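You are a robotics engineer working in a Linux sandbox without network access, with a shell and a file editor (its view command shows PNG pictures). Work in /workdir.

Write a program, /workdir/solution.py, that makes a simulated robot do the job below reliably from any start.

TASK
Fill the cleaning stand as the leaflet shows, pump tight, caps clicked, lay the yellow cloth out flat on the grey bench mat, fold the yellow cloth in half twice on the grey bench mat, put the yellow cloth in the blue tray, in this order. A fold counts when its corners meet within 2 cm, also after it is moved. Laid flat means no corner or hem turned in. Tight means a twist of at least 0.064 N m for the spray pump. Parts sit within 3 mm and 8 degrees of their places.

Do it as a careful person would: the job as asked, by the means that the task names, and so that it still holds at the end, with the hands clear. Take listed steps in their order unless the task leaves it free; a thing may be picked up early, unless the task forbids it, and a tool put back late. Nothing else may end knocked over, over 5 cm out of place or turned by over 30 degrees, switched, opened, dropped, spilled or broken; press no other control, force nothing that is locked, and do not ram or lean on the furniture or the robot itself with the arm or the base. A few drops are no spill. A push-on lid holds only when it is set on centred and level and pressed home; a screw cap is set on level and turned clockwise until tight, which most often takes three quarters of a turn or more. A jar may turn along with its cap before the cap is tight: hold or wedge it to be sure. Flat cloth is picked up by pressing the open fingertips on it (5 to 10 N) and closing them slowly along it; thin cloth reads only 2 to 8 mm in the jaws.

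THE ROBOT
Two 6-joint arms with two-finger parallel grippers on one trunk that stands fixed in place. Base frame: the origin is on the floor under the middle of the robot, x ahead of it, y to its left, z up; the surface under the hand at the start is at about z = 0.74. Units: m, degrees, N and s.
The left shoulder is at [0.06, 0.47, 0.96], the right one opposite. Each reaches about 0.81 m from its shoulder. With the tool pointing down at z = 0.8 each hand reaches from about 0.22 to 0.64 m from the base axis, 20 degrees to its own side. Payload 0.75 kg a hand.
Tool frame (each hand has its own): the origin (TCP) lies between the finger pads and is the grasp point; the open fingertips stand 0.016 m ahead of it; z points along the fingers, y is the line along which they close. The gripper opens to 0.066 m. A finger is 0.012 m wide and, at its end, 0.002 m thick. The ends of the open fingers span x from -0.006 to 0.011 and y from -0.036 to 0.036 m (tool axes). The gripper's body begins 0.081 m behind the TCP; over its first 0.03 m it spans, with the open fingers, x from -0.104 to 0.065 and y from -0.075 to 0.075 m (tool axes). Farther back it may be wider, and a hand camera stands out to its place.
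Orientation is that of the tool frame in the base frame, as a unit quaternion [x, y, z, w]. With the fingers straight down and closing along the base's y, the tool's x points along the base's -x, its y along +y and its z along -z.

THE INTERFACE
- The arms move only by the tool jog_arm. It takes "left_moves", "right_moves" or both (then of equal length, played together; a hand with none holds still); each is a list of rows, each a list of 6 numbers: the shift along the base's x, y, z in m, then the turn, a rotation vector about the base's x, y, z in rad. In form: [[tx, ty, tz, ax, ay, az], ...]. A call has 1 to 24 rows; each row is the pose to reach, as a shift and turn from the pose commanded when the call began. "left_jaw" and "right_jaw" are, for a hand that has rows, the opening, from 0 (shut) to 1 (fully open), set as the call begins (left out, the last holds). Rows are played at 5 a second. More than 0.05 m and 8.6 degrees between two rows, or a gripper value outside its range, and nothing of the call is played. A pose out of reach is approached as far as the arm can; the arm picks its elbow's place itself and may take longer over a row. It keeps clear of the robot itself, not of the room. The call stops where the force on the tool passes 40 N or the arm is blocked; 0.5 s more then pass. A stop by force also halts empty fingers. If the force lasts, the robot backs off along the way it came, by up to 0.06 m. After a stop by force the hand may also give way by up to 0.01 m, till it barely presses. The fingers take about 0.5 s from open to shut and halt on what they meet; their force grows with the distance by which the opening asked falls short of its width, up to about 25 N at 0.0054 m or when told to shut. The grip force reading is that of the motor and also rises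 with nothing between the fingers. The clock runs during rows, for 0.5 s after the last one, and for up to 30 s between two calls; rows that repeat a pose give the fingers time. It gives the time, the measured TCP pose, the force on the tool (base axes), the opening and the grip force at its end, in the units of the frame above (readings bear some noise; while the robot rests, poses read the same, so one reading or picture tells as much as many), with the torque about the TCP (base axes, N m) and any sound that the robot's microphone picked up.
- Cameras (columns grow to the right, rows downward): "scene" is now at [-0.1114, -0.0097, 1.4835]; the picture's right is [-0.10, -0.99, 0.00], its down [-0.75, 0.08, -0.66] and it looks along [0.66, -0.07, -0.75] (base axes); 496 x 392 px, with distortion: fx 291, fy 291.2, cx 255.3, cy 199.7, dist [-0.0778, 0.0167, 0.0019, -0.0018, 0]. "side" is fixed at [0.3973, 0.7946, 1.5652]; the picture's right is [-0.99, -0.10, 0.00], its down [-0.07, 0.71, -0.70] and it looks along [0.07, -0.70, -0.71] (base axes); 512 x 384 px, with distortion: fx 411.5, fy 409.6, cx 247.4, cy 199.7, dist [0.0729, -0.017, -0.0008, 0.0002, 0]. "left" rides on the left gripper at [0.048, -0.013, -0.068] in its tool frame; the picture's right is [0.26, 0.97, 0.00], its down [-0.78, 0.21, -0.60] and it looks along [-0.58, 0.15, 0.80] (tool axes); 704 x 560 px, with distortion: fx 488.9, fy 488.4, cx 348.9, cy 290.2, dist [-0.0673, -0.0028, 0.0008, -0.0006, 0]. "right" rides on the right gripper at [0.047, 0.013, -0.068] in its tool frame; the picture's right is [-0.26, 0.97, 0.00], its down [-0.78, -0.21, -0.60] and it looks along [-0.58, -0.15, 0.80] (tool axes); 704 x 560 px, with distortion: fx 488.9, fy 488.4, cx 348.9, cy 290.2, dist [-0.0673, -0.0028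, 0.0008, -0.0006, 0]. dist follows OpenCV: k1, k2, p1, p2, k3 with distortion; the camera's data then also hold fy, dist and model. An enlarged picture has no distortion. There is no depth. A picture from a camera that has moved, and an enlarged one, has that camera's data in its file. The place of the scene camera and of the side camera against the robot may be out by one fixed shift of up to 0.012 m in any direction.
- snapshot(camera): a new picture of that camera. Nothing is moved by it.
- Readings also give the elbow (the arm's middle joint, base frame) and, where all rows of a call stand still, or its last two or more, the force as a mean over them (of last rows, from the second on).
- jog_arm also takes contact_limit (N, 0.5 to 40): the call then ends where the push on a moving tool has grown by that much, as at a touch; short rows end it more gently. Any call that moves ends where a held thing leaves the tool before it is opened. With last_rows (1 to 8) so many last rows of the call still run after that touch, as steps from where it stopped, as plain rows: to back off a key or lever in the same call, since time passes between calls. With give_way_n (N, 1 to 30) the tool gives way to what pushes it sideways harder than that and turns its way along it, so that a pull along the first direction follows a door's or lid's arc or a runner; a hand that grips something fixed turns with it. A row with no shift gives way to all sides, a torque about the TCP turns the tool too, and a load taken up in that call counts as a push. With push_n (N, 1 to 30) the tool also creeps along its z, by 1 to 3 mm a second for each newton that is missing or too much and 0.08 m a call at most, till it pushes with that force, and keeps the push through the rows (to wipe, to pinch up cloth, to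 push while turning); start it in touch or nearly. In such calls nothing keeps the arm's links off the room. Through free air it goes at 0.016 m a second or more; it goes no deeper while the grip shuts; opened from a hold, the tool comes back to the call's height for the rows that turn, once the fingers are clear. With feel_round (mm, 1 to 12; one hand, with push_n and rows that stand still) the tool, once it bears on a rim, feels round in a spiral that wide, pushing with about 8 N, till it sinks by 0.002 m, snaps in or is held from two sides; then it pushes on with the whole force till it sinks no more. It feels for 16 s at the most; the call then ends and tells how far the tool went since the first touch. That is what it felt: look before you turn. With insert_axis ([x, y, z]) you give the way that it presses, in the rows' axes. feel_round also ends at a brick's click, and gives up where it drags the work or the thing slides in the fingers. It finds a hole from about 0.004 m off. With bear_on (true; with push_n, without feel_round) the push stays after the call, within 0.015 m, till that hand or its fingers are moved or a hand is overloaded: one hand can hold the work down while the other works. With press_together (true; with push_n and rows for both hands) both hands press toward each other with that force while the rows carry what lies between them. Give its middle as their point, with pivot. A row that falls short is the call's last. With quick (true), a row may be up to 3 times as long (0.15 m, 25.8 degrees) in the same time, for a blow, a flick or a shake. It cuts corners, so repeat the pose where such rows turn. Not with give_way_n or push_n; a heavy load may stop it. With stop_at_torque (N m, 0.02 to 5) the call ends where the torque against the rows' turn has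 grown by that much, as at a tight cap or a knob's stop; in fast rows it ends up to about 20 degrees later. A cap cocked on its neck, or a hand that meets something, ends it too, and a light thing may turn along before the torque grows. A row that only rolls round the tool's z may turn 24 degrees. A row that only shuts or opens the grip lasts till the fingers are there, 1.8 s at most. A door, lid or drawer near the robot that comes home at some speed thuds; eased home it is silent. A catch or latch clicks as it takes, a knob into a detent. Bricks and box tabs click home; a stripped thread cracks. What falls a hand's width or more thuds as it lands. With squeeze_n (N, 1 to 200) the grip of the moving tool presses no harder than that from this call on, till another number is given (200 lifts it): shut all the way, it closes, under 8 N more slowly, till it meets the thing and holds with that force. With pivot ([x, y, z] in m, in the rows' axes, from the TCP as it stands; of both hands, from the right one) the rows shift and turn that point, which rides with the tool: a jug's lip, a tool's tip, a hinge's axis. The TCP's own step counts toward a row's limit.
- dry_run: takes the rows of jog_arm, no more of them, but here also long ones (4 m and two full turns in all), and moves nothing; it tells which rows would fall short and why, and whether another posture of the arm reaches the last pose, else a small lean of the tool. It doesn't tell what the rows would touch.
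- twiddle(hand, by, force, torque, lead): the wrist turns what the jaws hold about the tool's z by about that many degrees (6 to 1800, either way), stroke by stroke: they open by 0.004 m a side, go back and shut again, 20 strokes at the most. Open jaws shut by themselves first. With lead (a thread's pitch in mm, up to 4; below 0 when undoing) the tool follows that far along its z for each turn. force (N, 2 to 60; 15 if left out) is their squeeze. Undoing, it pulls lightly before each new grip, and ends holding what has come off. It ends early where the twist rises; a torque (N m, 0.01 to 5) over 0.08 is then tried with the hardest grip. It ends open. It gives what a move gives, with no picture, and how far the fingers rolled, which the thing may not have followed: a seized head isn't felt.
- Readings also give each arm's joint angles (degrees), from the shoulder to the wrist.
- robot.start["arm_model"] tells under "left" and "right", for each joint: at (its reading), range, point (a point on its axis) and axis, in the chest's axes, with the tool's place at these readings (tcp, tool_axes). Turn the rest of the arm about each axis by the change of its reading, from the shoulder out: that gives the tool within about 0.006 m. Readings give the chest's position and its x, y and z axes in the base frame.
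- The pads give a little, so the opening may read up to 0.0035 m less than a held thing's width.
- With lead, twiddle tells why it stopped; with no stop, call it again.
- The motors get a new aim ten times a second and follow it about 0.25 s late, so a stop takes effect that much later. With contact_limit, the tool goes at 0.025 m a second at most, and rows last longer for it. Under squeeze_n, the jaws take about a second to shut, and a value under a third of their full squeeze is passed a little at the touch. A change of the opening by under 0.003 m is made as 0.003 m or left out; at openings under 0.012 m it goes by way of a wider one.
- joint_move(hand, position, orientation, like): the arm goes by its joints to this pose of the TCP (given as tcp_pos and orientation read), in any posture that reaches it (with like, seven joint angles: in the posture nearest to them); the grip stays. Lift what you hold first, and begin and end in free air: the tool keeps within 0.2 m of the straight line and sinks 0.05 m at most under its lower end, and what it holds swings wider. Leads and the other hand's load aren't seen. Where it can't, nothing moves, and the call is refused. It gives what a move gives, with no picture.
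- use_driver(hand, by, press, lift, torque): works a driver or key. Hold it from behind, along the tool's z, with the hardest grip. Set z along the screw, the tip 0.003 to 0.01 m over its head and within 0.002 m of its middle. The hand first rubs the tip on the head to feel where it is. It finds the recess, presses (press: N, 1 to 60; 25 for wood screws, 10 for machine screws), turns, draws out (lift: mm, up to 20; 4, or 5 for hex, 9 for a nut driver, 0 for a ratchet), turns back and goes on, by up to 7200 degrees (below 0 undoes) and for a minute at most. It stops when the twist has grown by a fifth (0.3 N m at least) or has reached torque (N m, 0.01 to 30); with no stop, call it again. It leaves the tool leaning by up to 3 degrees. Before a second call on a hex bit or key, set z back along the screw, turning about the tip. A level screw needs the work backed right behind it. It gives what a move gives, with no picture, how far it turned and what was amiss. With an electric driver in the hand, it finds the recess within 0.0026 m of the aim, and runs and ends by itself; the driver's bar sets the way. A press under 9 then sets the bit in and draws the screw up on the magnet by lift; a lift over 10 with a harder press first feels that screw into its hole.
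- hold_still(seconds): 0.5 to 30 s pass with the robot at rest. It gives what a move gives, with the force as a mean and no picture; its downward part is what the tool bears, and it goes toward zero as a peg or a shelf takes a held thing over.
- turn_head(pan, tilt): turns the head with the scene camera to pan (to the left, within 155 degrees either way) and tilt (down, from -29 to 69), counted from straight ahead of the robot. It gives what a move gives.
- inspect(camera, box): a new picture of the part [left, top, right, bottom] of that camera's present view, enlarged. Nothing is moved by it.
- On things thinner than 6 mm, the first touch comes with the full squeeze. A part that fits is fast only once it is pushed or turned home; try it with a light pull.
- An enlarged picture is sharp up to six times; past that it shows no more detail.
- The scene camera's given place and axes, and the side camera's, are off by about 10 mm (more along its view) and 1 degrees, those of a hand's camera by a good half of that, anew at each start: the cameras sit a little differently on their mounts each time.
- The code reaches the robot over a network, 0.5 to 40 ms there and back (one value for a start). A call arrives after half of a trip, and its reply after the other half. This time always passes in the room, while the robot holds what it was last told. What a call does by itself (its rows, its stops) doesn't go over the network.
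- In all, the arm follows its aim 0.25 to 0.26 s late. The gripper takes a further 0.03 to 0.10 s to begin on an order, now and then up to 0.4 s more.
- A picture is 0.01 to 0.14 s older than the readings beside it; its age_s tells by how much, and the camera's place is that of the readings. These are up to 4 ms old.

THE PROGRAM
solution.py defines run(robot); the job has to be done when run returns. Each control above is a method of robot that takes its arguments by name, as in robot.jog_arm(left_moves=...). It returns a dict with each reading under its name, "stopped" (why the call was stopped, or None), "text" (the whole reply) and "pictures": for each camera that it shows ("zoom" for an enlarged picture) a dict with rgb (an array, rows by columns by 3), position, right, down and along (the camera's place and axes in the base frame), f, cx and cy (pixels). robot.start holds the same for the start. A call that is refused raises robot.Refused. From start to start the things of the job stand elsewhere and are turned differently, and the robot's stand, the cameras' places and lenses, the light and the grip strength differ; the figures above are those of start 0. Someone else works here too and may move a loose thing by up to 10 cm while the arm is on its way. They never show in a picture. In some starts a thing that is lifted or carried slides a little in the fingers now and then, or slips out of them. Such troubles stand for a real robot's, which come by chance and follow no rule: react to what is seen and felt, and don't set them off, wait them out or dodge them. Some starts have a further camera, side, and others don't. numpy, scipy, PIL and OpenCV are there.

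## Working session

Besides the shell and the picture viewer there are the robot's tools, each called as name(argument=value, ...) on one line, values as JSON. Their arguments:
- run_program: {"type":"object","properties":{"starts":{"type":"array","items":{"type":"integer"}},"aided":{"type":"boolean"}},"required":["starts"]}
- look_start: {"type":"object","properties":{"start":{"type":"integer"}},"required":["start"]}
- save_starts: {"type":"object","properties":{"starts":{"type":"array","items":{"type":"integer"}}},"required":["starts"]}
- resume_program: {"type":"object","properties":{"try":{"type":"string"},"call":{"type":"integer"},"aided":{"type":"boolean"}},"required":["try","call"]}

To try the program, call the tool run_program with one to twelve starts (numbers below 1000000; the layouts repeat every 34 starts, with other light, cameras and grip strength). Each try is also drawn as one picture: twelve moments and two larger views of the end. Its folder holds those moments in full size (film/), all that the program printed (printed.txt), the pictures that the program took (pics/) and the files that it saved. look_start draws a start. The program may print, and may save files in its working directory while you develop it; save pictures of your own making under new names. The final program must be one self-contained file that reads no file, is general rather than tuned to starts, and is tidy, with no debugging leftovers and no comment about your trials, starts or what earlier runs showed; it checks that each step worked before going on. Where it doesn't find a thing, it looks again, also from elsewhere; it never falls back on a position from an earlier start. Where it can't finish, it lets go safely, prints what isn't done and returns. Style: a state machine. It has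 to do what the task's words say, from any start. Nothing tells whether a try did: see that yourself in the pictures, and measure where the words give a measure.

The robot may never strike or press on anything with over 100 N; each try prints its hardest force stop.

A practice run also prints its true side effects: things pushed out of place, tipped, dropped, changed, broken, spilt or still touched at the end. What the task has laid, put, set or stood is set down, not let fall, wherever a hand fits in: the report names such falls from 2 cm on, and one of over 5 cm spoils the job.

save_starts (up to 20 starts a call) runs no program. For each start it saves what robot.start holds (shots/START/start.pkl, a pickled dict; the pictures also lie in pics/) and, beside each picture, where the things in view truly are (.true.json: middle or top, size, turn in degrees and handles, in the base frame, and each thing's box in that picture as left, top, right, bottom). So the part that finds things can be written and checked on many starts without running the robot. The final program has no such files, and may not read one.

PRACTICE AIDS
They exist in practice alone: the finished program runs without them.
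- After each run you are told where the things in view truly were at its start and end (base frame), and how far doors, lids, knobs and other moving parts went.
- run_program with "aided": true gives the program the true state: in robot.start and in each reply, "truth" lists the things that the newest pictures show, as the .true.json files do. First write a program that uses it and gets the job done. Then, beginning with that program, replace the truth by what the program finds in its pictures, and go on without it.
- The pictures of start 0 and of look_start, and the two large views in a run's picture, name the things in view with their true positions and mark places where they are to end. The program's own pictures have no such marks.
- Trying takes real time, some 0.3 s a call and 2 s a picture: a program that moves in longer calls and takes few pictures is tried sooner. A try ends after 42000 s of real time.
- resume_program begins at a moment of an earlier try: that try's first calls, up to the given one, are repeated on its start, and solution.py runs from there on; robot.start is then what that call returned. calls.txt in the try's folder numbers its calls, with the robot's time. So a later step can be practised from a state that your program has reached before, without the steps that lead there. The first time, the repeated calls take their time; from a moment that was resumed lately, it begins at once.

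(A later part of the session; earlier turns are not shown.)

```bash
cd /workdir/dev; cat > /tmp/ed2.py <<'E'
from ed import *
sub('p85','''    def move_stack(self, outline, goal):''','''    def smooth(self, outline, stroke, back=0.045):
        """Press the fingertips on the top layer by its corner, and stroke it that far in the way of the second fold."""
        side, way = self.open_sides
        touch = {"right": Pinch(self.open_corner(outline.quad()) - way * back, -side, 0.034, 4, -0.012)}
        self.plan_pinches(touch, 90)
        self.travel({"right": touch["right"].tool.shifted(UP * 0.07)}, touch["right"].opening)
        self.touch(touch)
        probe("touched")
        arm, solve = self.cell.arms["right"], self.cell.calibration.joints_for
        start, step = arm.pose.p, solve("right", arm.pose.shifted(way * 0.004)) - solve("right", arm.pose)
        for _ in range(8):
            if (arm.pose.p - start) @ way > stroke - 0.002:
                break
            self.cell.play({"right": [arm.aim + step]})
            note("  stroke", (arm.pose.p - start) * 1e3, arm.force)
        probe("stroked")
        self.sweep([{"right": arm.pose.shifted(UP * 0.05)}], 0.015)

    def move_stack(self, outline, goal):''')
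cut('p85','    def take(self, pinches):','        for hand, pinch in pinches.items():\n            pinch.pinned','''    def touch(self, pinches):
        """Set the open fingertips down on the cloth, and press."""
        if min(self.closing_room(pinch.tool, pinch.opening) for pinch in pinches.values()) < 0.008:
            raise Trouble("the fingers would catch more than the cloth")
        above = {z: {hand: pinch.tool.shifted(UP * z * MM) for hand, pinch in pinches.items()} for z in (70, 20, 1)}
        self.cell.move_both(above[70], 0.03, {hand: pinch.opening for hand, pinch in pinches.items()}, squeeze_n=200)
        self.sweep([above[20]], 0.02)
        self.sweep([above[1]], 0.008)
        self.press_down(pinches)

    def take(self, pinches):
        """Press the open fingertips on the cloth, close them along it and lift it a little."""
        cell, arms = self.cell, self.cell.arms
        self.touch(pinches)
''')
sub('p85','self.sweep([above[35]], 0.015)','self.sweep([{hand: pinch.tool.shifted(UP * 0.035) for hand, pinch in pinches.items()}], 0.015)')
sub('p85','dict.fromkeys(HANDS, (0.004, 0.009))','dict.fromkeys(HANDS, (0.004, 0.005))')
E
PYTHONPATH=.:$PYTHONPATH python3 /tmp/ed2.py
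cat > e22.py <<'E'
exec(open('/workdir/dev/e_res.py').read())
import json
def exp(robot):
    global probe
    run,n,folds,code=json.load(open('/workdir/dev/resumes.json'))[str(S)]
    J=resumed(robot,run,n); J.folds_made=folds; F=J.folder
    J.fastened={n for a,n in STEPS}; exec(code,globals())
    J.judge_cloth(); J.cloth_done=2; J.fold(); J.judge_cloth(); o=stack('folded',F)
    old=probe
    def probe(tag,d=None):
        if tag in('touched','stroked'): stack('   '+tag,F,o)
        else: old(tag,d)
    def wipes(W):
        for d,b in W:
            F.smooth(J.outline,d,b); J.cell.grip({'right':0.03},3); stack('after %s %s'%(d,b),F,o)
        print('gap',F.corner_gap(J.outline)); stack('later',F,o)
    wipes(W1); J.judge_cloth(); J.stow(); J.judge_cloth(); stack('stowed',F,o); wipes(W2)
E
python3 - <<'E'
import json
json.dump({"98":["028_start98",374,1,"W1=[(0,.04),(.008,.045),(.008,.045)];W2=[(0,.035),(.008,.04)]"],"45":["028_start45",416,1,"W1=[(.008,.06),(.008,.035)];W2=[(.008,.05),(.008,.035)]"]},open('resumes.json','w'))
E
python3 mk.py e22.py; sed -n '/def touch/,/def press_down/p' ../parts/p85_cloth.py; cat ../parts/p72_mover.py
```

```text
    def touch(self, pinches):
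        """Set the open fingertips down on the cloth, and press."""
        if min(self.closing_room(pinch.tool, pinch.opening) for pinch in pinches.values()) < 0.008:
            raise Trouble("the fingers would catch more than the cloth")
        above = {z: {hand: pinch.tool.shifted(UP * z * MM) for hand, pinch in pinches.items()} for z in (70, 20, 1)}
        self.cell.move_both(above[70], 0.03, {hand: pinch.opening for hand, pinch in pinches.items()}, squeeze_n=200)
        self.sweep([above[20]], 0.02)
        self.sweep([above[1]], 0.008)
        self.press_down(pinches)

    def take(self, pinches):
        """Press the open fingertips on the cloth, close them along it and lift it a little."""
        cell, arms = self.cell, self.cell.arms
        self.touch(pinches)
        for hand, pinch in pinches.items():
            pinch.pinned = self.tip(hand).p + pinch.closing(arms[hand].pose.R) * arms[hand].width / 2
        self.holding = list(pinches)
        self.close_slowly(pinches)
        note("  pinched", [(hand, (arms[hand].pose.p - pinches[hand].tool.p) * 1e3, arms[hand].width) for hand in pinches])
        self.sweep([{hand: pinch.tool.shifted(UP * 0.035) for hand, pinch in pinches.items()}], 0.015)
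        for hand in pinches:
            if not arms[hand].anchored:
                cell.anchor(hand, arms[hand].pose.shifted(UP * 0.015))
        probe("taken")

    def press_down(self, pinches):
class Mover:
    """Takes the hands through free air."""

    def __init__(self, bench):
        self.bench, self.cell, self.planner = bench, bench.cell, Planner(bench)

    def travel(self, goals, width=None, load=None):
        """Go to a pose for each hand, on a clear route; load is the grip on a part that comes along."""
        arms, paths = self.cell.arms, {}
        for hand, goal in goals.items():
            legs = self.planner.route(hand, arms[hand].pose, goal, max(arms[hand].width, width or 0), load)
            paths[hand] = [pose for leg in legs for pose in leg + leg[-1:]][:-1]
        self.cell.follow(paths, None if width is None else dict.fromkeys(goals, width))
        for hand, goal in goals.items():
            if length(arms[hand].pose.p - goal.p) > 0.009:
                self.cell.anchor(hand, goal)
            if length(arms[hand].pose.p - goal.p) > 0.014:
                raise Trouble(f"the {hand} hand falls short")

    def park(self, hands=HANDS):
        away = {hand: PARKED[hand] for hand in hands if length(self.cell.arms[hand].pose.p - PARKED[hand].p) > 0.03}
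        if away:
            self.travel(away)

    def withdraw(self, hand):
        """Open the fingers and take the hand up and away, from wherever it has come to a stop."""
        arm = self.cell.arms[hand]
        if length(arm.pose.p - PARKED[hand].p) > 0.03:
            if arm.width < 0.055:
                self.cell.grip({hand: arm.width + 0.012}, 2, squeeze_n=200)
            back = arm.pose * HOVER
            rise = UP * max(0, TABLE + 0.15 - arm.pose.p[2])
            high = pulled_in(hand, back.shifted(rise + 0.03 * unit(at_height(PARKED[hand].p - back.p, 0))))
            self.cell.play({hand: arm.aims_along(straight(hand, arm.pose, back, 0.012) + straight(hand, back, high, 0.025))})
            self.cell.anchor(hand, high)
            try:
                self.park([hand])
            except Trouble:
                self.cell.anchor(hand, PARKED[hand])
```

resume_program(try="028_start98", call=374, aided=true)

```text
start 98: the program ran to its end; ended at 636 s after 123 calls; force stops 0; side effects: none; picture: runs/042_start98/film.png
truly, at the start (base frame, m): spray bottle middle [0.54, 0.237, 0.781], turned -68.0 degrees; swab tube middle [0.487, 0.278, 0.778], turned 22.0 degrees; dust blower middle [0.413, 0.303, 0.799], turned -177.0 degrees; dust brush middle [0.353, 0.21, 0.799], turned -67.0 degrees; spray pump middle [0.417, -0.051, 0.753], turned 148.0 degrees; blue cap middle [0.378, 0.051, 0.751], turned 1.0 degrees; green cap middle [0.392, 0.368, 0.748], turned -109.0 degrees; yellow cloth middle [0.576, -0.165, 0.758], its own corners [[0.55, -0.077, 0.743], [0.61, -0.152, 0.743], [0.696, -0.254, 0.743], [0.448, -0.176, 0.743]], 34% lying open; grey bench mat top [0.645, -0.07, 0.74], turned -90.0 degrees;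 care tray top [0.495, -0.382, 0.744], turned -90.0 degrees; drilled block middle [0.365, 0.183, 0.772], turned -67.0 degrees; blue tray middle [0.495, -0.382, 0.751], turned -90.0 degrees
truly, at the end (base frame, m): spray bottle middle [0.599, 0.257, 0.786], turned -91.0 degrees; swab tube middle [0.599, 0.173, 0.783], turned 106.0 degrees; dust blower middle [0.599, 0.126, 0.804], turned -46.0 degrees; dust brush middle [0.6, 0.209, 0.8], turned 2.0 degrees; spray pump middle [0.599, 0.257, 0.803], turned 73.0 degrees; blue cap middle [0.599, 0.257, 0.841], turned 26.0 degrees; green cap middle [0.599, 0.173, 0.819], turned -152.0 degrees; yellow cloth middle [0.5, -0.38, 0.756], its own corners [[0.571, -0.454, 0.755], [0.572, -0.447, 0.751], [0.565, -0.45, 0.747], [0.555, -0.454, 0.771]], 27% lying open; grey bench mat top [0.645, -0.07, 0.74], turned -90.0 degrees; care tray top [0.495, -0.382, 0.744], turned -90.0 degrees; blue tray middle [0.495, -0.382, 0.751], turned -90.0 degrees; phone frame middle [0.395, 0.545, 0.756], turned -90.0 degrees; thumb nut middle [0.435, 0.707, 0.751], turned -90.0 degrees; press bar middle [0.363, 0.795, 0.756], turned -90.0 degrees; glass back middle [0.5, 0.545, 0.753], turned -90.0 degrees; large parts board middle [0.514, 0.545, 0.746], turned -90.0 degrees
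folded B [ 487. -182.  743.] TIO-B [ 6. -5. 12.  5. -3.  0.] z [ 3.  7. 12. 25.] max 16 tip-B [-218.  338.] 295
   touched B [ 486. -182.  743.] TIO-B [ 7. -4. 12.  6. -5.  1.] z [ 3.  9. 16. 24.] max 17 tip-B [-37. -20.] 16
   stroked B [ 486. -182.  743.] TIO-B [ 7. -4. 12.  6. -5.  1.] z [ 3.  9. 16. 24.] max 17 tip-B [-37. -20.] 16
after 0 0.04 B [ 484. -184.  743.] TIO-B [ 7. -5. 12.  5. -2.  0.] z [ 3.  7. 12. 25.] max 15 tip-B [-34. -23.] 68
   touched B [ 484. -184.  743.] TIO-B [ 7. -4. 12.  6. -7.  1.] z [ 3.  9. 16. 27.] max 19 tip-B [-39. -23.] 16
   stroked B [ 492. -184.  743.] TIO-B [ 7. -5. 11.  4. -7.  0.] z [ 3. 10. 16. 27.] max 18 tip-B [-39. -23.] 14
after 0.008 0.045 B [ 492. -184.  743.] TIO-B [ 7. -5. 12.  4. -3.  0.] z [ 3.  8. 12. 25.] max 16 tip-B [-38. -24.] 67
   touched B [ 491. -184.  743.] TIO-B [ 8. -4. 11.  5. -6.  1.] z [ 3.  9. 14. 28.] max 17 tip-B [-47. -22.] 16
   stroked B [ 497. -184.  743.] TIO-B [ 7. -6. 11.  4. -7.  0.] z [ 3.  9. 15. 29.] max 18 tip-B [-47. -22.] 14
after 0.008 0.045 B [ 497. -184.  743.] TIO-B [ 7. -6. 12.  4. -3.  1.] z [ 3.  8. 12. 25.] max 15 tip-B [-46. -23.] 66
gap 0.016178998732925345
later B [ 497. -184.  743.] TIO-B [ 7. -6. 12.  4. -3.  1.] z [ 3.  8. 12. 25.] max 15 tip-B [-5. 70.] 46
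stowed B [ 559. -452.  747.] TIO-B [  7.  -3.   6.   5. -12.   2.] z [ 7. 12. 15. 37.] max 20 tip-B [-321.   47.] 295
   touched B [ 560. -452.  747.] TIO-B [  7.  -3.   5.   5. -12.   5.] z [ 7. 13. 17. 21.] max 21 tip-B [-36. -11.] 19
   stroked B [ 560. -452.  747.] TIO-B [  7.  -3.   5.   5. -12.   5.] z [ 7. 13. 17. 21.] max 21 tip-B [-36. -11.] 19
after 0 0.035 B [ 559. -452.  747.] TIO-B [  7.  -2.   6.   5. -10.   4.] z [ 7. 12. 15. 32.] max 18 tip-B [-33. -11.] 71
   touched B [ 557. -451.  747.] TIO-B [  7.  -2.   4.   5. -13.   5.] z [ 7. 14. 17. 21.] max 22 tip-B [-39. -11.] 18
   stroked B [ 564. -450.  747.] TIO-B [  7.  -2.   5.   5. -12.   5.] z [ 7. 14. 18. 21.] max 21 tip-B [-38. -10.] 17
after 0.008 0.04 B [ 565. -450.  747.] TIO-B [  7.  -3.   6.   4. -10.   3.] z [ 7. 11. 15. 31.] max 18 tip-B [-39. -11.] 68
gap 0.01762980430974774
later B [ 565. -450.  747.] TIO-B [  7.  -3.   6.   4. -10.   3.] z [ 7. 11. 15. 31.] max 18 tip-B [-12.  83.] 44
```

```bash
cd /workdir; d=$(ls -d runs/*_start98 | tail -1); echo $d; grep -n "stroke\|press\|BUG\|Error\|Trouble" $d/notes.txt | cut -c1-170 | tail -50
```

```text
runs/042_start98
9:[15 512s]   press [('left', array([ 1.03, -0.94,  1.05]), array([-7.7,  8.9,  8.7])), ('right', array([-0.32, -1.18, -0.45]), array([-3.1, -4.2, 10.3]))]
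32:[47 546s]   press [('right', array([-0.58, -1.64, -3.56]), array([-4.9, -5.4,  4.3]))]
33:[48 547s]   press [('right', array([-0.99, -2.02, -4.25]), array([ 1.3, -0.2,  5.5]))]
37:[55 554s]   press [('right', array([-0.29, -1.46, -3.49]), array([-4.3, -4.5,  4.5]))]
38:[56 555s]   press [('right', array([-0.61, -1.55, -3.96]), array([3.6, 2. , 6.4]))]
39:[57 556s]   stroke [ 0.32  0.08 -1.9 ] [-11.   -7.9   6.3]
40:[58 557s]   stroke [ 1.62  0.26 -2.15] [-12.9  -7.6   6.7]
41:[59 557s]   stroke [ 5.99  0.47 -2.14] [-12.3  -7.8   6.8]
42:[60 558s]   stroke [ 8.85  0.08 -2.21] [-13.9  -8.2   6.4]
46:[67 566s]   press [('right', array([-1.12, -2.02, -3.61]), array([-6.6, -5.6,  3.8]))]
47:[68 566s]   press [('right', array([-1.32, -2.15, -4.17]), array([3.1, 3.2, 6.2]))]
48:[69 567s]   stroke [ 0.19  0.14 -2.08] [-11.4  -8.8   6.4]
49:[70 568s]   stroke [ 2.35  0.29 -2.04] [-13.1  -7.9   6.3]
50:[71 569s]   stroke [ 6.51  0.15 -2.08] [-13.   -7.9   7.3]
59:[85 586s]   press [('right', array([-1.39, -1.08,  1.14]), array([-4.9, -3.8, 12. ]))]
73:[108 618s]   press [('right', array([-0.86, -0.94, -1.28]), array([ 3.9, -0.1,  6.5]))]
77:[115 625s]   press [('right', array([-2.01, -0.29, -1.81]), array([-3.7, -0.9,  5.9]))]
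78:[116 626s]   press [('right', array([-2.22, -0.39, -2.71]), array([-9. , -0.7,  8.3]))]
79:[117 627s]   stroke [ 0.85 -0.02 -0.59] [-13.7  -1.5   9.8]
80:[118 628s]   stroke [ 4.3   0.23 -0.9 ] [-13.8  -1.7   9.5]
81:[119 628s]   stroke [ 8.2   0.43 -0.85] [-12.7  -0.6  10.2]
```

```bash
cd /workdir/dev; cat t_p2.py; python3 t_p2.py 028 036 040 041 042 2>&1 | cut -c1-260
```

```text
"""fold-2 pinches"""
from t_ev import *
import re
for run in sys.argv[1:]:
  for d in sorted(glob.glob(f'/workdir/runs/{run}_start*')):
    E=events(d); R=None
    for k,e in enumerate(E):
        if e['tag']!='corners' or e['folds']!=2 or k+1>=len(E) or E[k+1]['tag']!='taken': continue
        R=R or Run(d.split('/')[-1]); t=E[k+1]; c0=e['C']; seen=e['data']
        o=np.argsort(length((c0-seen[1])[:,:2])); O,I=sorted(o[:2],key=lambda i:c0[i,2])
        al=unit(seen[1]-seen[0]); way=np.cross(UP,al); F=np.array([way,al,UP])*1e3
        # the call before the closing
        ns=[n for n in range(e['n']+1,t['n']+1) if R.L[n][0]=='jog_arm']; n0=max(n for n in ns if R.w[n]['right']>0.045)
        tool=R.tool(n0,'right'); w=R.w[n0]['right']; s=np.sign(tool.R[:,1]@way)
        inner,outer=(tool.world(FINGERTIP+LEFT*s*g*w/2) for g in(1,-1))
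        bias=seen[1]-c0[O]; bias[2]=0
        f=R.L[n0][1]['right_contact_force']
        print(d.split('/')[-1][:3],d.split('start')[1].rjust(3),e['n'],'w',np.array(list(t['w'].values()))*1e3,'I-O0',F@(c0[I]-c0[O]),'seen-O',F[:2]@bias,'outer',F@(outer-at_height(seen[1],TABLE)),'inner',F@(inner-at_height(seen[1],TABLE)),'tilt %2.0f'%(angle_between(tool.R[:,2],-UP)/DEG),'Fz %2.0f'%f[2],'after O',F@(t['C'][O]-t['tips']['right'][0]),'I',F@(t['C'][I]-t['tips']['right'][0]),E[k+2]['tag'] if k+2<len(E) else '')
028 144 349 w [10.  8.] I-O0 [11.  1.  8.] seen-O [ 3. -1.] outer [ -2. -18.   5.] inner [ 53. -31.  18.] tilt 33 Fz  9 after O [-3. 17. -5.] I [-4. 23.  5.] ends
028 146 418 w [6. 4.] I-O0 [20. 11.  8.] seen-O [-3. 11.] outer [ -4. -25.   3.] inner [ 54. -25.  17.] tilt 33 Fz  2 after O [-3. 10. 11.] I [ 1. 22. 10.] judge
028 146 444 w [8. 4.] I-O0 [19. 11.  9.] seen-O [-1. 10.] outer [ -3. -24.   3.] inner [ 55. -21.  16.] tilt 32 Fz  7 after O [-2. 11.  8.] I [-1. 20. 11.] judge
028 146 470 w [7. 6.] I-O0 [15. 10.  6.] seen-O [-1. 10.] outer [ -4. -24.   3.] inner [ 54. -21.  16.] tilt 28 Fz 12 after O [-4. 12.  8.] I [-6. 11. 26.] ends
028 173 388 w [8. 9.] I-O0 [17. 12.  0.] seen-O [-4. 12.] outer [ -3. -23.   4.] inner [ 54. -23.  17.] tilt 32 Fz 10 after O [-3.  8. 11.] I [ 1. 13. 15.] ends
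028  45 419 w [4. 6.] I-O0 [13.  2. 10.] seen-O [3. 2.] outer [ -5. -23.   3.] inner [ 52. -22.  15.] tilt 32 Fz  6 after O [-6. 17.  7.] I [-5. 20. 18.] ends
028  69 432 w [11.  6.] I-O0 [12.  4.  6.] seen-O [6. 3.] outer [ -4. -23.   4.] inner [ 54. -22.  17.] tilt 23 Fz 18 after O [-9. 19. -4.] I [-12.  21.  23.] ends
028  84 420 w [8. 5.] I-O0 [19. 15.  7.] seen-O [ 3. 14.] outer [ -4. -24.   2.] inner [ 53. -23.  15.] tilt 32 Fz  5 after O [-6.  6.  9.] I [-5. 20. 15.] judge
028  84 446 w [9. 5.] I-O0 [ 8. 15.  7.] seen-O [ 4. 16.] outer [ -5. -23.   2.] inner [ 52. -24.  15.] tilt 32 Fz  9 after O [-6.  5. 11.] I [-8. 20. 23.] judge
028  84 472 w [9. 6.] I-O0 [ 6. 17.  6.] seen-O [ 3. 17.] outer [ -6. -24.   2.] inner [ 52. -24.  14.] tilt 32 Fz  4 after O [-6.  6. 10.] I [-8. 23. 21.] ends
028  84 720 w [6. 4.] I-O0 [20.  5. 11.] seen-O [3. 6.] outer [ -4. -23.   2.] inner [ 53. -23.  15.] tilt 32 Fz 10 after O [-5. 12.  7.] I [-4. 19. 15.] 
028  98 377 w [6. 9.] I-O0 [13.  0. 12.] seen-O [1. 1.] outer [ -3. -24.   4.] inner [ 54. -23.  16.] tilt 32 Fz  8 after O [-6. 16.  4.] I [-10.  16.  19.] ends
028  98 671 w [6. 9.] I-O0 [13.  3.  2.] seen-O [1. 4.] outer [ -4. -24.   3.] inner [ 53. -24.  16.] tilt 32 Fz 10 after O [-4. 12.  6.] I [-9. 21. 11.] ends
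036 136 326 w [8. 7.] I-O0 [11. -6.  7.] seen-O [ 7. -4.] outer [ -4. -24.   4.] inner [ 48. -24.  15.] tilt 32 Fz 12 after O [-12.  25.  -2.] I [-13.  19.  25.] ends
036 136 682 w [6. 4.] I-O0 [15.  3.  9.] seen-O [ 7. -2.] outer [ -4. -23.   4.] inner [ 48. -22.  15.] tilt 32 Fz 14 after O [-9. 20.  3.] I [-14.  19.  26.] 
036 147 421 w [6. 6.] I-O0 [11.  6.  7.] seen-O [3. 5.] outer [ -4. -25.   3.] inner [ 47. -25.  13.] tilt 32 Fz 10 after O [-6. 19.  1.] I [-5. 23. 27.] ends
036 147 574 w [7. 4.] I-O0 [10. -5. 15.] seen-O [ 1. -0.] outer [ -3. -19.   3.] inner [ 48. -32.  13.] tilt 32 Fz  7 after O [-1. 18.  6.] I [-3. 10. 15.] judge
036 147 605 w [10.  5.] I-O0 [ 2. -0.  6.] seen-O [4. 0.] outer [ -5. -23.   1.] inner [ 47. -23.  11.] tilt 19 Fz 13 after O [-8. 21. 14.] I [-8. 20. 31.] judge
036 147 635 w [8. 7.] I-O0 [-1. -3.  6.] seen-O [ 2. -0.] outer [ -3. -16.   2.] inner [ 47. -29.  13.] tilt 32 Fz 10 after O [-3. 15.  3.] I [-3. 15.  6.] ends
036 180 411 w [6. 6.] I-O0 [13.  6.  9.] seen-O [-1.  8.] outer [ -5. -24.   4.] inner [ 47. -24.  14.] tilt 32 Fz  5 after O [-5.  8. 14.] I [-2. 19. 22.] ends
036 180 691 w [8. 6.] I-O0 [14.  3.  4.] seen-O [-3.  4.] outer [ -5. -24.   3.] inner [ 46. -24.  13.] tilt 32 Fz 10 after O [-9. 18. -5.] I [-3. 19. 22.] ends
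036 212 447 w [9. 7.] I-O0 [11. -4.  9.] seen-O [ 4. -3.] outer [ -4. -18.   3.] inner [ 46. -30.  13.] tilt 32 Fz  4 after O [-4. 19.  2.] I [-4. 17.  7.] ends
036 212 570 w [6. 7.] I-O0 [12. -4.  5.] seen-O [ 3. -2.] outer [ -3. -17.   3.] inner [ 47. -30.  13.] tilt 32 Fz  6 after O [-3. 19.  0.] I [-4. 20. 27.] ends
036 243 440 w [7. 6.] I-O0 [11. -3. 12.] seen-O [-3.  1.] outer [ -4. -24.   4.] inner [ 47. -23.  14.] tilt 32 Fz  7 after O [-1. 18.  1.] I [-1. 13. 27.] ends
036 243 615 w [10.  6.] I-O0 [11. -2.  7.] seen-O [-6.  1.] outer [ -4. -23.   4.] inner [ 47. -22.  14.] tilt 32 Fz 10 after O [-1. 17. -2.] I [-0. 18. 24.] ends
036 250 342 w [7. 7.] I-O0 [10.  3.  8.] seen-O [-0.  2.] outer [ -4. -24.   3.] inner [ 48. -23.  13.] tilt 23 Fz  8 after O [-5. 19. -1.] I [-7. 21. 24.] ends
036 250 560 w [10.  7.] I-O0 [8. 2. 8.] seen-O [-1.  1.] outer [ -2. -25.   3.] inner [ 50. -23.  13.] tilt 23 Fz  9 after O [-5. 19.  1.] I [-7. 18. 28.] ends
036  86 469 w [8. 4.] I-O0 [  1. -13.   6.] seen-O [-6.  2.] outer [ -2. -20.   4.] inner [ 48. -34.  14.] tilt 32 Fz  6 after O [3. 9. 9.] I [-2.  3. 24.] judge
036  86 500 w [6. 6.] I-O0 [-5. -9.  9.] seen-O [-9.  4.] outer [ -4. -20.   3.] inner [ 46. -36.  14.] tilt 32 Fz 10 after O [ 4. 16. 14.] I [-3.  6. 30.] ends
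036  86 658 w [7. 7.] I-O0 [ 7. -9.  6.] seen-O [-3. -2.] outer [ -4. -30.  -0.] inner [ 45. -17.  10.] tilt 12 Fz 10 after O [-14.  21.   3.] I [-8. 12. 28.] ends
040  98 16 w [8. 5.] I-O0 [13.  0. 12.] seen-O [1. 1.] outer [ -3. -25.   2.] inner [ 49. -24.  12.] tilt 19 Fz  9 after O [-6. 14. 11.] I [-4. 21. 22.] ends
041  45 16 w [9. 8.] I-O0 [13.  2. 10.] seen-O [3. 3.] outer [ -5. -22.   1.] inner [ 47. -21.  11.] tilt 15 Fz  6 after O [-6. 12. 10.] I [-10.  17.  26.] ends
042  98 11 w [10.  8.] I-O0 [13.  0. 12.] seen-O [1. 1.] outer [ -4. -23.   2.] inner [ 48. -22.  12.] tilt 18 Fz 10 after O [-7. 13. 11.] I [-8. 19. 27.] ends
```

```bash
cd /workdir/dev; python3 t_ev.py 036 040 041 042 2>&1 | cut -c1-290
```

```text
136 318 HH F1 top-ly [11. -6.  6. -1.] d [13.  6.] sighterr [ 3.  0.  6. -2.] lymv [ 0. -1. -0.  1.] [2. 2. 1. 1.] [-1. -0.  0.  0.] c-tip [-1.  0. -9. -3.] flap [36. 36.] z [10. 10.]
136 674 SH F1 top-ly [15.  4. 11. -3.] d [16. 11.] sighterr [ 2.  4.  5. -2.] lymv [-1. -7.  0.  5.] [-0. -1.  1.  2.] [0. 0. 0. 0.] c-tip [ 5.  1. -2. -6.] flap [37. 36.] z [15. 10.]
147 413 HH F1 top-ly [11.  6.  7. -1.] d [13.  7.] sighterr [ 2.  2.  5. -1.] lymv [-0. -9.  2.  6.] [ 1. -3. -2.  9.] [0. 0. 0. 0.] c-tip [-2. -0. -9.  1.] flap [36. 36.] z [12. 11.]
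147 567 SH F1 top-ly [10. -4.  4.  0.] d [11.  4.] sighterr [2. 3. 1. 2.] lymv [-8. 17.  2. 19.] [-0. -1. -1.  2.] [0. 0. 0. 0.] c-tip [-1. -5. -7. -8.] flap [35. 35.] z [18. 11.]
180 403 HH F1 top-ly [13.  7.  5.  1.] d [15.  5.] sighterr [ 2.  2.  3. -1.] lymv [-0. -1.  0.  1.] [-0. -1.  1.  2.] [0. 0. 0. 2.] c-tip [ 3.  6. -6. -2.] flap [35. 37.] z [14. 12.]
180 683 HS F1 top-ly [14.  4.  8. -6.] d [15. 10.] sighterr [ 1.  7.  1. -1.] lymv [  1. -10.   2.   6.] [-0. -3.  1.  6.] [0. 1. 0. 0.] c-tip [ 2. -0. -1. -5.] flap [34. 37.] z [14. 15.]
212 439 HH F1 top-ly [11. -4.  3. -2.] d [12.  4.] sighterr [ 5. -1.  1. -4.] lymv [ 0. -4.  1.  3.] [ 0.  0. -0.  2.] [0. 0. 0. 0.] c-tip [-2. -2. -5. -4.] flap [36. 35.] z [12.  8.]
212 562 HH F1 top-ly [12. -3.  8. -3.] d [12.  9.] sighterr [ 3. -1.  4. -3.] lymv [ 1. -1.  0.  1.] [0. 0. 0. 1.] [-1.  0.  0.  0.] c-tip [-2. -1. -6. -6.] flap [34. 36.] z [10.  7.]
229 416 HH F1 top-ly [26. -1. 27. 15.] d [26. 30.] sighterr [ 3.  5. 27. 15.] lymv [0. 0. 0. 0.] [0. 0. 0. 0.] [ 1. -0. -0. -1.] c-tip [ 8.  2. -4. -4.] flap [34. 35.] z [ 9. 16.]
229 658 HH F1 top-ly [18. 14. 14. 22.] d [23. 26.] sighterr [ 3. 22. 14. 24.] lymv [ 1. -3.  0.  0.] [0. 0. 0. 0.] [ 0.  0.  1. -0.] c-tip [ 3. -4. -5. -8.] flap [35. 37.] z [23. 13.]
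243 432 HH F1 top-ly [11. -2.  8. -5.] d [11.  9.] sighterr [ 3. -2.  5.  1.] lymv [-0. -3.  1.  1.] [-0. -2.  0.  2.] [0. 0. 0. 0.] c-tip [ -2.  -0.  -7. -12.] flap [35. 36.] z [15.  8.]
243 607 HH F1 top-ly [11. -1.  7. -9.] d [11. 11.] sighterr [ 1.  2.  4. -1.] lymv [ -0. -11.   2.   9.] [-0. -4.  0. 12.] [0. 0. 0. 0.] c-tip [-1. -5. -7. -4.] flap [35. 36.] z [10.  9.]
250 334 HS F1 top-ly [10.  3.  4. -4.] d [10.  6.] sighterr [ 2.  1.  1. -3.] lymv [-0. -4.  0.  1.] [0. 0. 0. 1.] [0. 0. 0. 0.] c-tip [ 0.  2. -8. -7.] flap [36. 35.] z [11. 14.]
250 552 HH F1 top-ly [ 8.  2.  3. -1.] d [8. 3.] sighterr [ 1.  3. -1. -6.] lymv [-0. -3.  0.  1.] [ 0.  0. -2.  6.] [-0. -1.  0.  0.] c-tip [-0. -0. -7.  5.] flap [35. 37.] z [11.  8.]
86 461 HH F1 top-ly [  1. -13.  -2.   1.] d [13.  2.] sighterr [-3.  3.  0.  1.] lymv [0. 0. 0. 0.] [4. 7. 0. 0.] [ 0.  0.  1. -0.] c-tip [-2. -5. -9. -7.] flap [34. 35.] z [13.  9.]
86 650 HH F1 top-ly [ 7. -9.  4. -3.] d [11.  5.] sighterr [ 0. -1.  5.  1.] lymv [ 1. -0.  0.  0.] [-0. -1.  0.  0.] [-1.  0.  1. -0.] c-tip [ -2.  -7.  -9. -11.] flap [36. 35.] z [9. 8.]
136 355 F2 I-O0 [11. -6.] T-B0 [ 6. -1.] w [8. 7.] bias [ 7. -4.] sighterr [ 5. -2.] Bmv [-4.  0.] [0. 0.] [0. 0.] after-B: T [ 6. -3.] I [19. -5.] O [4. 3.] I,O-tip-flap [-1. -6.] [-16.   2.] max 20
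147 449 F2 I-O0 [11.  6.] T-B0 [ 7. -1.] w [6. 6.] bias [ 2. -1.] sighterr [ 7. -1.] Bmv [0. 1.] [0. 0.] [0. 0.] after-B: T [ 5. -1.] I [19.  3.] O [ 5. -4.] I,O-tip-flap [-3. -1.] [-17.  -7.] max 19
147 663 F2 I-O0 [-1. -3.] T-B0 [-1. -1.] w [8. 7.] bias [ 3. -0.] sighterr [  4. -31.] Bmv [-8.  2.] [0. 0.] [-1.  0.] after-B: T [-3. -1.] I [ 34. -44.] O [ 13. -35.] I,O-tip-flap [ 20. -17.] [-1. -8.] max 57
180 439 F2 I-O0 [13.  6.] T-B0 [5. 1.] w [6. 6.] bias [-1.  2.] sighterr [-28.  -1.] Bmv [-8.  1.] [0. 0.] [-1.  0.] after-B: T [5. 2.] I [-23.   2.] O [-35.  -6.] I,O-tip-flap [-9. -1.] [-21. -10.] max 41
180 719 F2 I-O0 [14.  3.] T-B0 [ 7. -7.] w [8. 6.] bias [-3.  1.] sighterr [-25.   1.] Bmv [-4. -1.] [0. 0.] [0. 0.] after-B: T [ 8. -7.] I [-18.   4.] O [-24.   4.] I,O-tip-flap [-10.  -1.] [-16.  -1.] max 34
212 475 F2 I-O0 [11. -4.] T-B0 [ 3. -2.] w [9. 7.] bias [ 4. -3.] sighterr [1. 1.] Bmv [-6. -1.] [0. 0.] [0. 1.] after-B: T [ 2. -0.] I [12. -3.] O [-9.  4.] I,O-tip-flap [ 1. -8.] [-19.  -1.] max 22
212 598 F2 I-O0 [12. -4.] T-B0 [ 8. -3.] w [6. 7.] bias [ 3. -2.] sighterr [ 0. -3.] Bmv [-4.  0.] [0. 0.] [0. 0.] after-B: T [ 8. -1.] I [17. -3.] O [ 1. -2.] I,O-tip-flap [-1. -6.] [-16.  -5.] max 17
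243 468 F2 I-O0 [11. -3.] T-B0 [ 8. -6.] w [7. 6.] bias [-3.  2.] sighterr [ 4. -3.] Bmv [-1.  0.] [0. 0.] [0. 0.] after-B: T [ 6. -5.] I [23. -5.] O [5. 1.] I,O-tip-flap [ 4. -7.] [-14.  -1.] max 23
243 643 F2 I-O0 [11. -2.] T-B0 [  6. -10.] w [10.  6.] bias [-6.  1.] sighterr [4. 0.] Bmv [-1. -1.] [0. 0.] [0. 0.] after-B: T [  8. -10.] I [13.  4.] O [-4.  3.] I,O-tip-flap [-9. -1.] [-26.  -1.] max 18
250 370 F2 I-O0 [10.  3.] T-B0 [ 4. -4.] w [7. 7.] bias [-0. -1.] sighterr [ 7. -4.] Bmv [-4.  0.] [ 1. -0.] [0. 0.] after-B: T [ 4. -5.] I [19. -2.] O [ 4. -0.] I,O-tip-flap [ 0. -2.] [-15.  -0.] max 19
250 588 F2 I-O0 [8. 2.] T-B0 [ 3. -1.] w [10.  7.] bias [-1. -0.] sighterr [ 1. -1.] Bmv [-0. -1.] [0. 0.] [0. 1.] after-B: T [ 4. -1.] I [12. -1.] O [-4.  1.] I,O-tip-flap [-1. -2.] [-17.   0.] max 16
86 529 F2 I-O0 [-4. -9.] T-B0 [-3. -2.] w [6. 6.] bias [-5.  4.] sighterr [ 1. -3.] Bmv [-7.  0.] [0. 0.] [0. 0.] after-B: T [-6. -2.] I [ 18. -17.] O [-13.  -7.] I,O-tip-flap [  7. -16.] [-24.  -7.] max 32
98 44 F2 I-O0 [13. -0.] T-B0 [ 6. -6.] w [8. 5.] bias [1. 1.] sighterr [ 2. -3.] Bmv [-2.  3.] [0. 0.] [0. 0.] after-B: T [ 7. -5.] I [-2. -1.] O [-14.  -7.] I,O-tip-flap [-10.  -1.] [-21.  -7.] max 20
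45 45 F2 I-O0 [13.  2.] T-B0 [ 4. -3.] w [9. 8.] bias [3. 1.] sighterr [ 1. -2.] Bmv [-9.  0.] [0. 0.] [0. 0.] after-B: T [ 4. -3.] I [0. 1.] O [-15.  -5.] I,O-tip-flap [-6. -1.] [-21.  -7.] max 19
98 42 F2 I-O0 [13. -0.] T-B0 [ 6. -6.] w [10.  8.] bias [1. 1.] sighterr [ 0. -0.] Bmv [0. 1.] [0. 0.] [0. 0.] after-B: T [ 6. -6.] I [12.  4.] O [-3.  0.] I,O-tip-flap [-8.  1.] [-23.  -3.] max 16
```

```bash
cd /workdir/dev; cat > /tmp/v7.py <<'E'
from t_ev import *
for d in sorted(glob.glob('/workdir/runs/0[234]*_start*')):
    E=events(d)
    for k,e in enumerate(E):
        if e['tag']!='stack up' or 'C' not in e or E[k-1]['tag']!='taken': continue
        t=E[k-1]; j=[x for x in E[:k] if x['tag']=='judge' and 'C' in x]; j2=[x for x in E[k:] if x['tag']=='judge']
        if not j or not j2: continue
        C=j[-1]['C']; o=np.argsort(C[:,2]); tip=e['tips']['right'][0]
        print(d.split('/')[-1],t['n'],'w %.1f %.1f'%(t['w']['right']*1e3,e['w']['right']*1e3),'before',((C[o[1:]]-C[o[0]])[:,:2]*1e3).ravel(),'up dz',(e['C'][o,2]-tip[2])*1e3,'s %.0f -> %.0f'%(spread(C),spread(j2[0]['C'])))
E
PYTHONPATH=.:$PYTHONPATH python3 /tmp/v7.py
```

```text
021_start39 616 w 4.7 4.7 before [   2.    5.  -97.   18. -103.   15.] up dz [  -2.    5. -198. -193.] s 105 -> 280
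021_start66 622 w 4.4 4.4 before [   5.    4.  -78.   34. -105.   39.] up dz [   4.   22. -224. -226.] s 115 -> 290
024_start46 608 w 8.9 8.9 before [ 4. 14.  1. 11. -8.  7.] up dz [ 2.  5. 16. 39.] s 15 -> 17
024_start50 701 w 8.7 8.7 before [ 8.  4. -1.  7. -7. 10.] up dz [ 9. 23. 22. 23.] s 16 -> 19
024_start71 627 w 8.7 8.4 before [  2.   7.   1.  10. -17.   6.] up dz [ 6.  9. 29. 26.] s 19 -> 22
026_start46 43 w 11.8 11.5 before [ 21. -22.  25. -18.   9. -15.] up dz [-127. -113. -108. -101.] s 31 -> 85
026_start46 66 w 11.8 11.5 before [ 38. -72.  41. -74.  28. -73.] up dz [-129. -109. -108.  -92.] s 85 -> 93
026_start46 88 w 11.8 11.5 before [ 57. -72.  53. -77.  41. -81.] up dz [-130. -108. -106.  -94.] s 93 -> 92
027_start46 44 w 9.2 9.2 before [  2.   0.   1.   4. -16.   0.] up dz [ 1.  8. 34. 27.] s 18 -> 22
027_start46 70 w 9.2 9.2 before [  5.  -2.   2.   3. -17.  -1.] up dz [ 1.  7. 32. 23.] s 22 -> 26
027_start46 96 w 8.9 8.9 before [ 13.  -2.   9.   0. -13.  -3.] up dz [-1.  8. 33. 23.] s 26 -> 26
028_start144 401 w 8.4 8.4 before [ 7.  5.  7.  9. -9. 10.] up dz [ 2. 13. 30. 24.] s 17 -> 15
028_start146 521 w 8.6 8.2 before [12.  7. 13.  1.  3.  6.] up dz [ 3. 12. 31. 36.] s 14 -> 21
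028_start173 439 w 8.6 8.5 before [ 9.  5.  8. -4.  6.  9.] up dz [ 4. 17. 19. 37.] s 13 -> 16
028_start45 469 w 9.2 9.2 before [  1.   3.  -7.   2. -24.   4.] up dz [ 1. 10. 30. 27.] s 25 -> 31
028_start45 505 w 9.5 9.2 before [  5.   3.  -6.   2. -26.   2.] up dz [-1.  9. 28. 27.] s 31 -> 34
028_start69 480 w 9.2 9.1 before [ 9.  4. 10. -1. -1.  2.] up dz [ 5. 19. 33. 33.] s 11 -> 14
028_start84 520 w 9.8 9.4 before [  7.   4.   3.  -2. -11.  16.] up dz [ 1.  9. 19. 18.] s 23 -> 27
028_start84 555 w 9.8 9.8 before [  8.   0.   3.  -2. -16.  13.] up dz [ 1.  9. 18. 25.] s 27 -> 28
028_start98 425 w 8.5 8.5 before [  7.   5.   4.   7. -10.   9.] up dz [ 0.  8. 30. 28.] s 17 -> 24
028_start98 458 w 9.2 9.2 before [ 10.   2.   5.   3. -13.   7.] up dz [-0.  8. 33. 32.] s 24 -> 24
028_start98 719 w 8.5 8.3 before [  6.   5.   1.  -2. -16.   6.] up dz [ 0.  6. 33. 29.] s 22 -> 22
036_start147 676 w 7.0 6.6 before [-3.  2. 43. 35. 20. 31.] up dz [-183.   17.   37.   39.] s 57 -> 58
036_start180 732 w 7.9 7.9 before [  9.   6. -18.  -2. -24.  -2.] up dz [ 5. 23. 19. 27.] s 34 -> 34
036_start212 611 w 8.1 8.1 before [ 8.  1. 17.  2.  1.  2.] up dz [ 4. 11. 29. 32.] s 17 -> 21
036_start243 656 w 7.6 7.4 before [ 9.  9. 13. -5. -4. -3.] up dz [ 4.  7. 29. 37.] s 18 -> 22
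036_start250 402 w 8.9 8.1 before [ 3.  4. 17. -1.  2. -1.] up dz [ 1.  8. 18. 33.] s 17 -> 154
036_start250 601 w 9.6 9.6 before [ 4.  1. 12.  0. -4. -1.] up dz [ 1. 12. 27. 34.] s 16 -> 16
040_start98 57 w 8.5 8.3 before [  7.   4.  -2.   1. -13.   8.] up dz [ 1.  9. 31. 30.] s 20 -> 22
041_start45 58 w 9.5 9.5 before [  4.   3.   0.  -1. -15.   6.] up dz [ 1.  9. 32. 30.] s 19 -> 24
042_start98 89 w 8.5 8.5 before [ 8.  6. 12. -4. -3. -1.] up dz [ 3.  6. 13. 33.] s 15 -> 20
```

```bash
cd /workdir/dev; python3 tn.py 036_start250 392 440 'TRUE|gaps|hems|SHAPE|STATE|swept' | cut -c1-200; ls ../runs/036_start250/img | awk -F. '$1>=400 && $1<=420' | tr '\n' ' '; python3 mont.py /tmp/m.png 4 360 $(ls ../runs/036_start250/img/* | awk -F/ '{n=substr($NF,1,4)+0} n>=398 && n<=420')
```

```text
0404.png 0407.png 0412.png 0414.png 0415.png 0417.png 0419.png Traceback (most recent call last):
  File "/workdir/dev/tn.py", line 4, in <module>
    for l in open(f'/workdir/runs/{r}_start{s}/notes.txt').read().replace('\n ',' ').split('\n'):
             ~~~~^^^^^^^^^^^^^^^^^^^^^^^^^^^^^^^^^^^^^^^^^
FileNotFoundError: [Errno 2] No such file or directory: '/workdir/runs/036_startstart250/notes.txt'
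```

View /tmp/m.png

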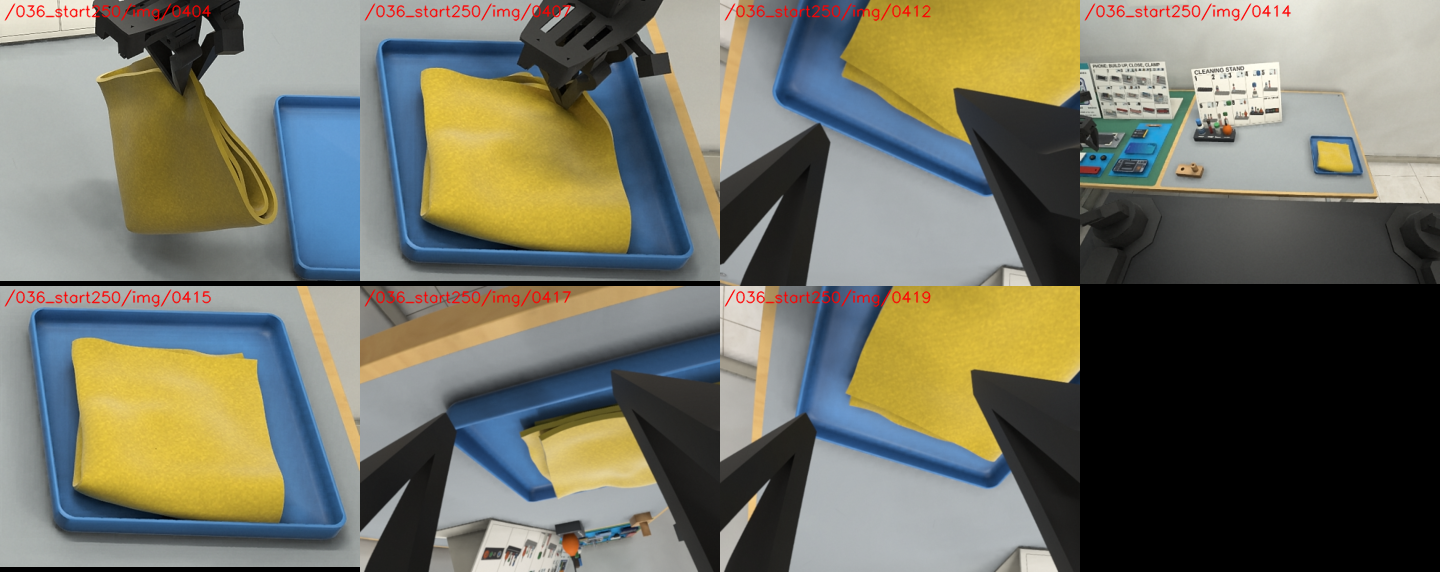

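```bash
cd /workdir/dev; python3 tn.py 036_250 392 440 'TRUE|gaps|hems|SHAPE|STATE|swept|pinched' | cut -c1-200; grep -h "swept" ../runs/042_start98/notes.txt | tail -12 | cut -c1-120
```

```text
[395 492s] swept [('right', ([-1.02, -1.63, -2.18]), 0.0599)]
[396 493s] swept [('right', ([ 0.26, -0.63, -0.56]), 0.0599)]
[400 497s] pinched [('right', ([-1.66, 4.68, 1.06]), 0.0096)]
[401 498s] swept [('right', ([ 0.28, -2.55, -4.36]), 0.0089)]
[403 501s] swept [('right', ([-0.05, -0.63, 0.45]), 0.0081)]
[404 501s] TRUE stack up open 0.14 top 0.963 [396 -61 963 406 -59 948 399 -67 938 394 -71 931] d01 12 23 30 02 13 [18 15 9 34 26 24]
[405 504s] swept [('right', ([-0.05, -0.47, -0.9 ]), 0.0074)]
[406 509s] swept [('right', ([-0.93, 0.07, -0.35]), 0.0074)]
[407 509s] TRUE stack down open 0.25 top 0.803 [ 473 -316 803 483 -313 788 476 -321 779 391 -250 752] d01 12 23 30 02 13 [ 18 14 114 117 25 117]
[409 512s] swept [('right', ([-0.11, -1.23, 0.17]), 0.0314)]
[411 514s] swept [('right', ([-0.46, -0.94, -0.55]), 0.0533)]
[412 514s] STATE judge_cloth dust blower
[415 517s] TRUE judge open 0.27 top 0.781 [ 494 -353 765 509 -348 755 498 -344 747 390 -250 752] d01 12 23 30 02 13 [ 19 14 143 147 21 154]
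[415 517s] SHAPE [142.28 148.41 143.13 143.09] [191.81 215.43] fill 0.985 area 0.226 [(0.0), (0.3), (0.0), (1.0)]
[415 517s] STATE check_corners dust blower
[417 521s] hems 12.0 10.5 8.5
[417 521s] gaps [ 0. 25.04]
[417 521s] STATE unfold dust blower
[421 526s] swept [('right', ([ 0.97, -0.86, -0.96]), 0.0422)]
[422 527s] swept [('right', ([ 0.74, -0.64, 0.4 ]), 0.0422)]
[428 538s] pinched [('right', ([-3.56, -1.67, -5.32]), 0.0033)]
[429 540s] swept [('right', ([ 0.35, 0.4 , -0.65]), 0.0)]
[429 540s] STATE recover dust blower
[433 546s] STATE judge_cloth dust blower
[435 546s] TRUE judge open 0.27 top 0.779 [ 490 -356 763 505 -353 756 495 -349 747 392 -253 752] d01 12 23 30 02 13 [ 17 14 141 143 18 151]
[435 546s] SHAPE [142.73 143.7 139.92 142.39] [185.47 215.57] fill 0.992 area 0.220 [(0.0), (0.4), (0.1), (0.7)]
[435 546s] STATE check_corners dust blower
[437 550s] hems 13.5 9.5 9.5
[437 550s] gaps [ 0. 24.22]
[437 550s] STATE unfold dust blower
[89 591s]   swept [('right', array([ 0.14, -0.99, -0.15]), 0.0085)]
[90 594s]   swept [('right', array([-0.27, -1.22,  0.44]), 0.0085)]
[92 596s]   swept [('right', array([-0.14, -0.7 , -0.43]), 0.0085)]
[94 602s]   swept [('right', array([-1.05,  0.29, -0.01]), 0.0085)]
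[97 605s]   swept [('right', array([0.48, 0.76, 0.28]), 0.0325)]
[99 608s]   swept [('right', array([0.1 , 0.11, 1.08]), 0.0545)]
[106 616s]   swept [('right', array([-0.25, -0.78, -2.5 ]), 0.0225)]
[107 617s]   swept [('right', array([-0.57, -1.  , -0.9 ]), 0.0222)]
[109 619s]   swept [('right', array([0.94, 0.14, 0.32]), 0.0225)]
[113 623s]   swept [('right', array([-0.98, -1.61, -2.18]), 0.0225)]
[114 624s]   swept [('right', array([-0.2 , -0.79, -0.53]), 0.0222)]
[120 630s]   swept [('right', array([0.1 , 0.66, 0.1 ]), 0.0225)]
```

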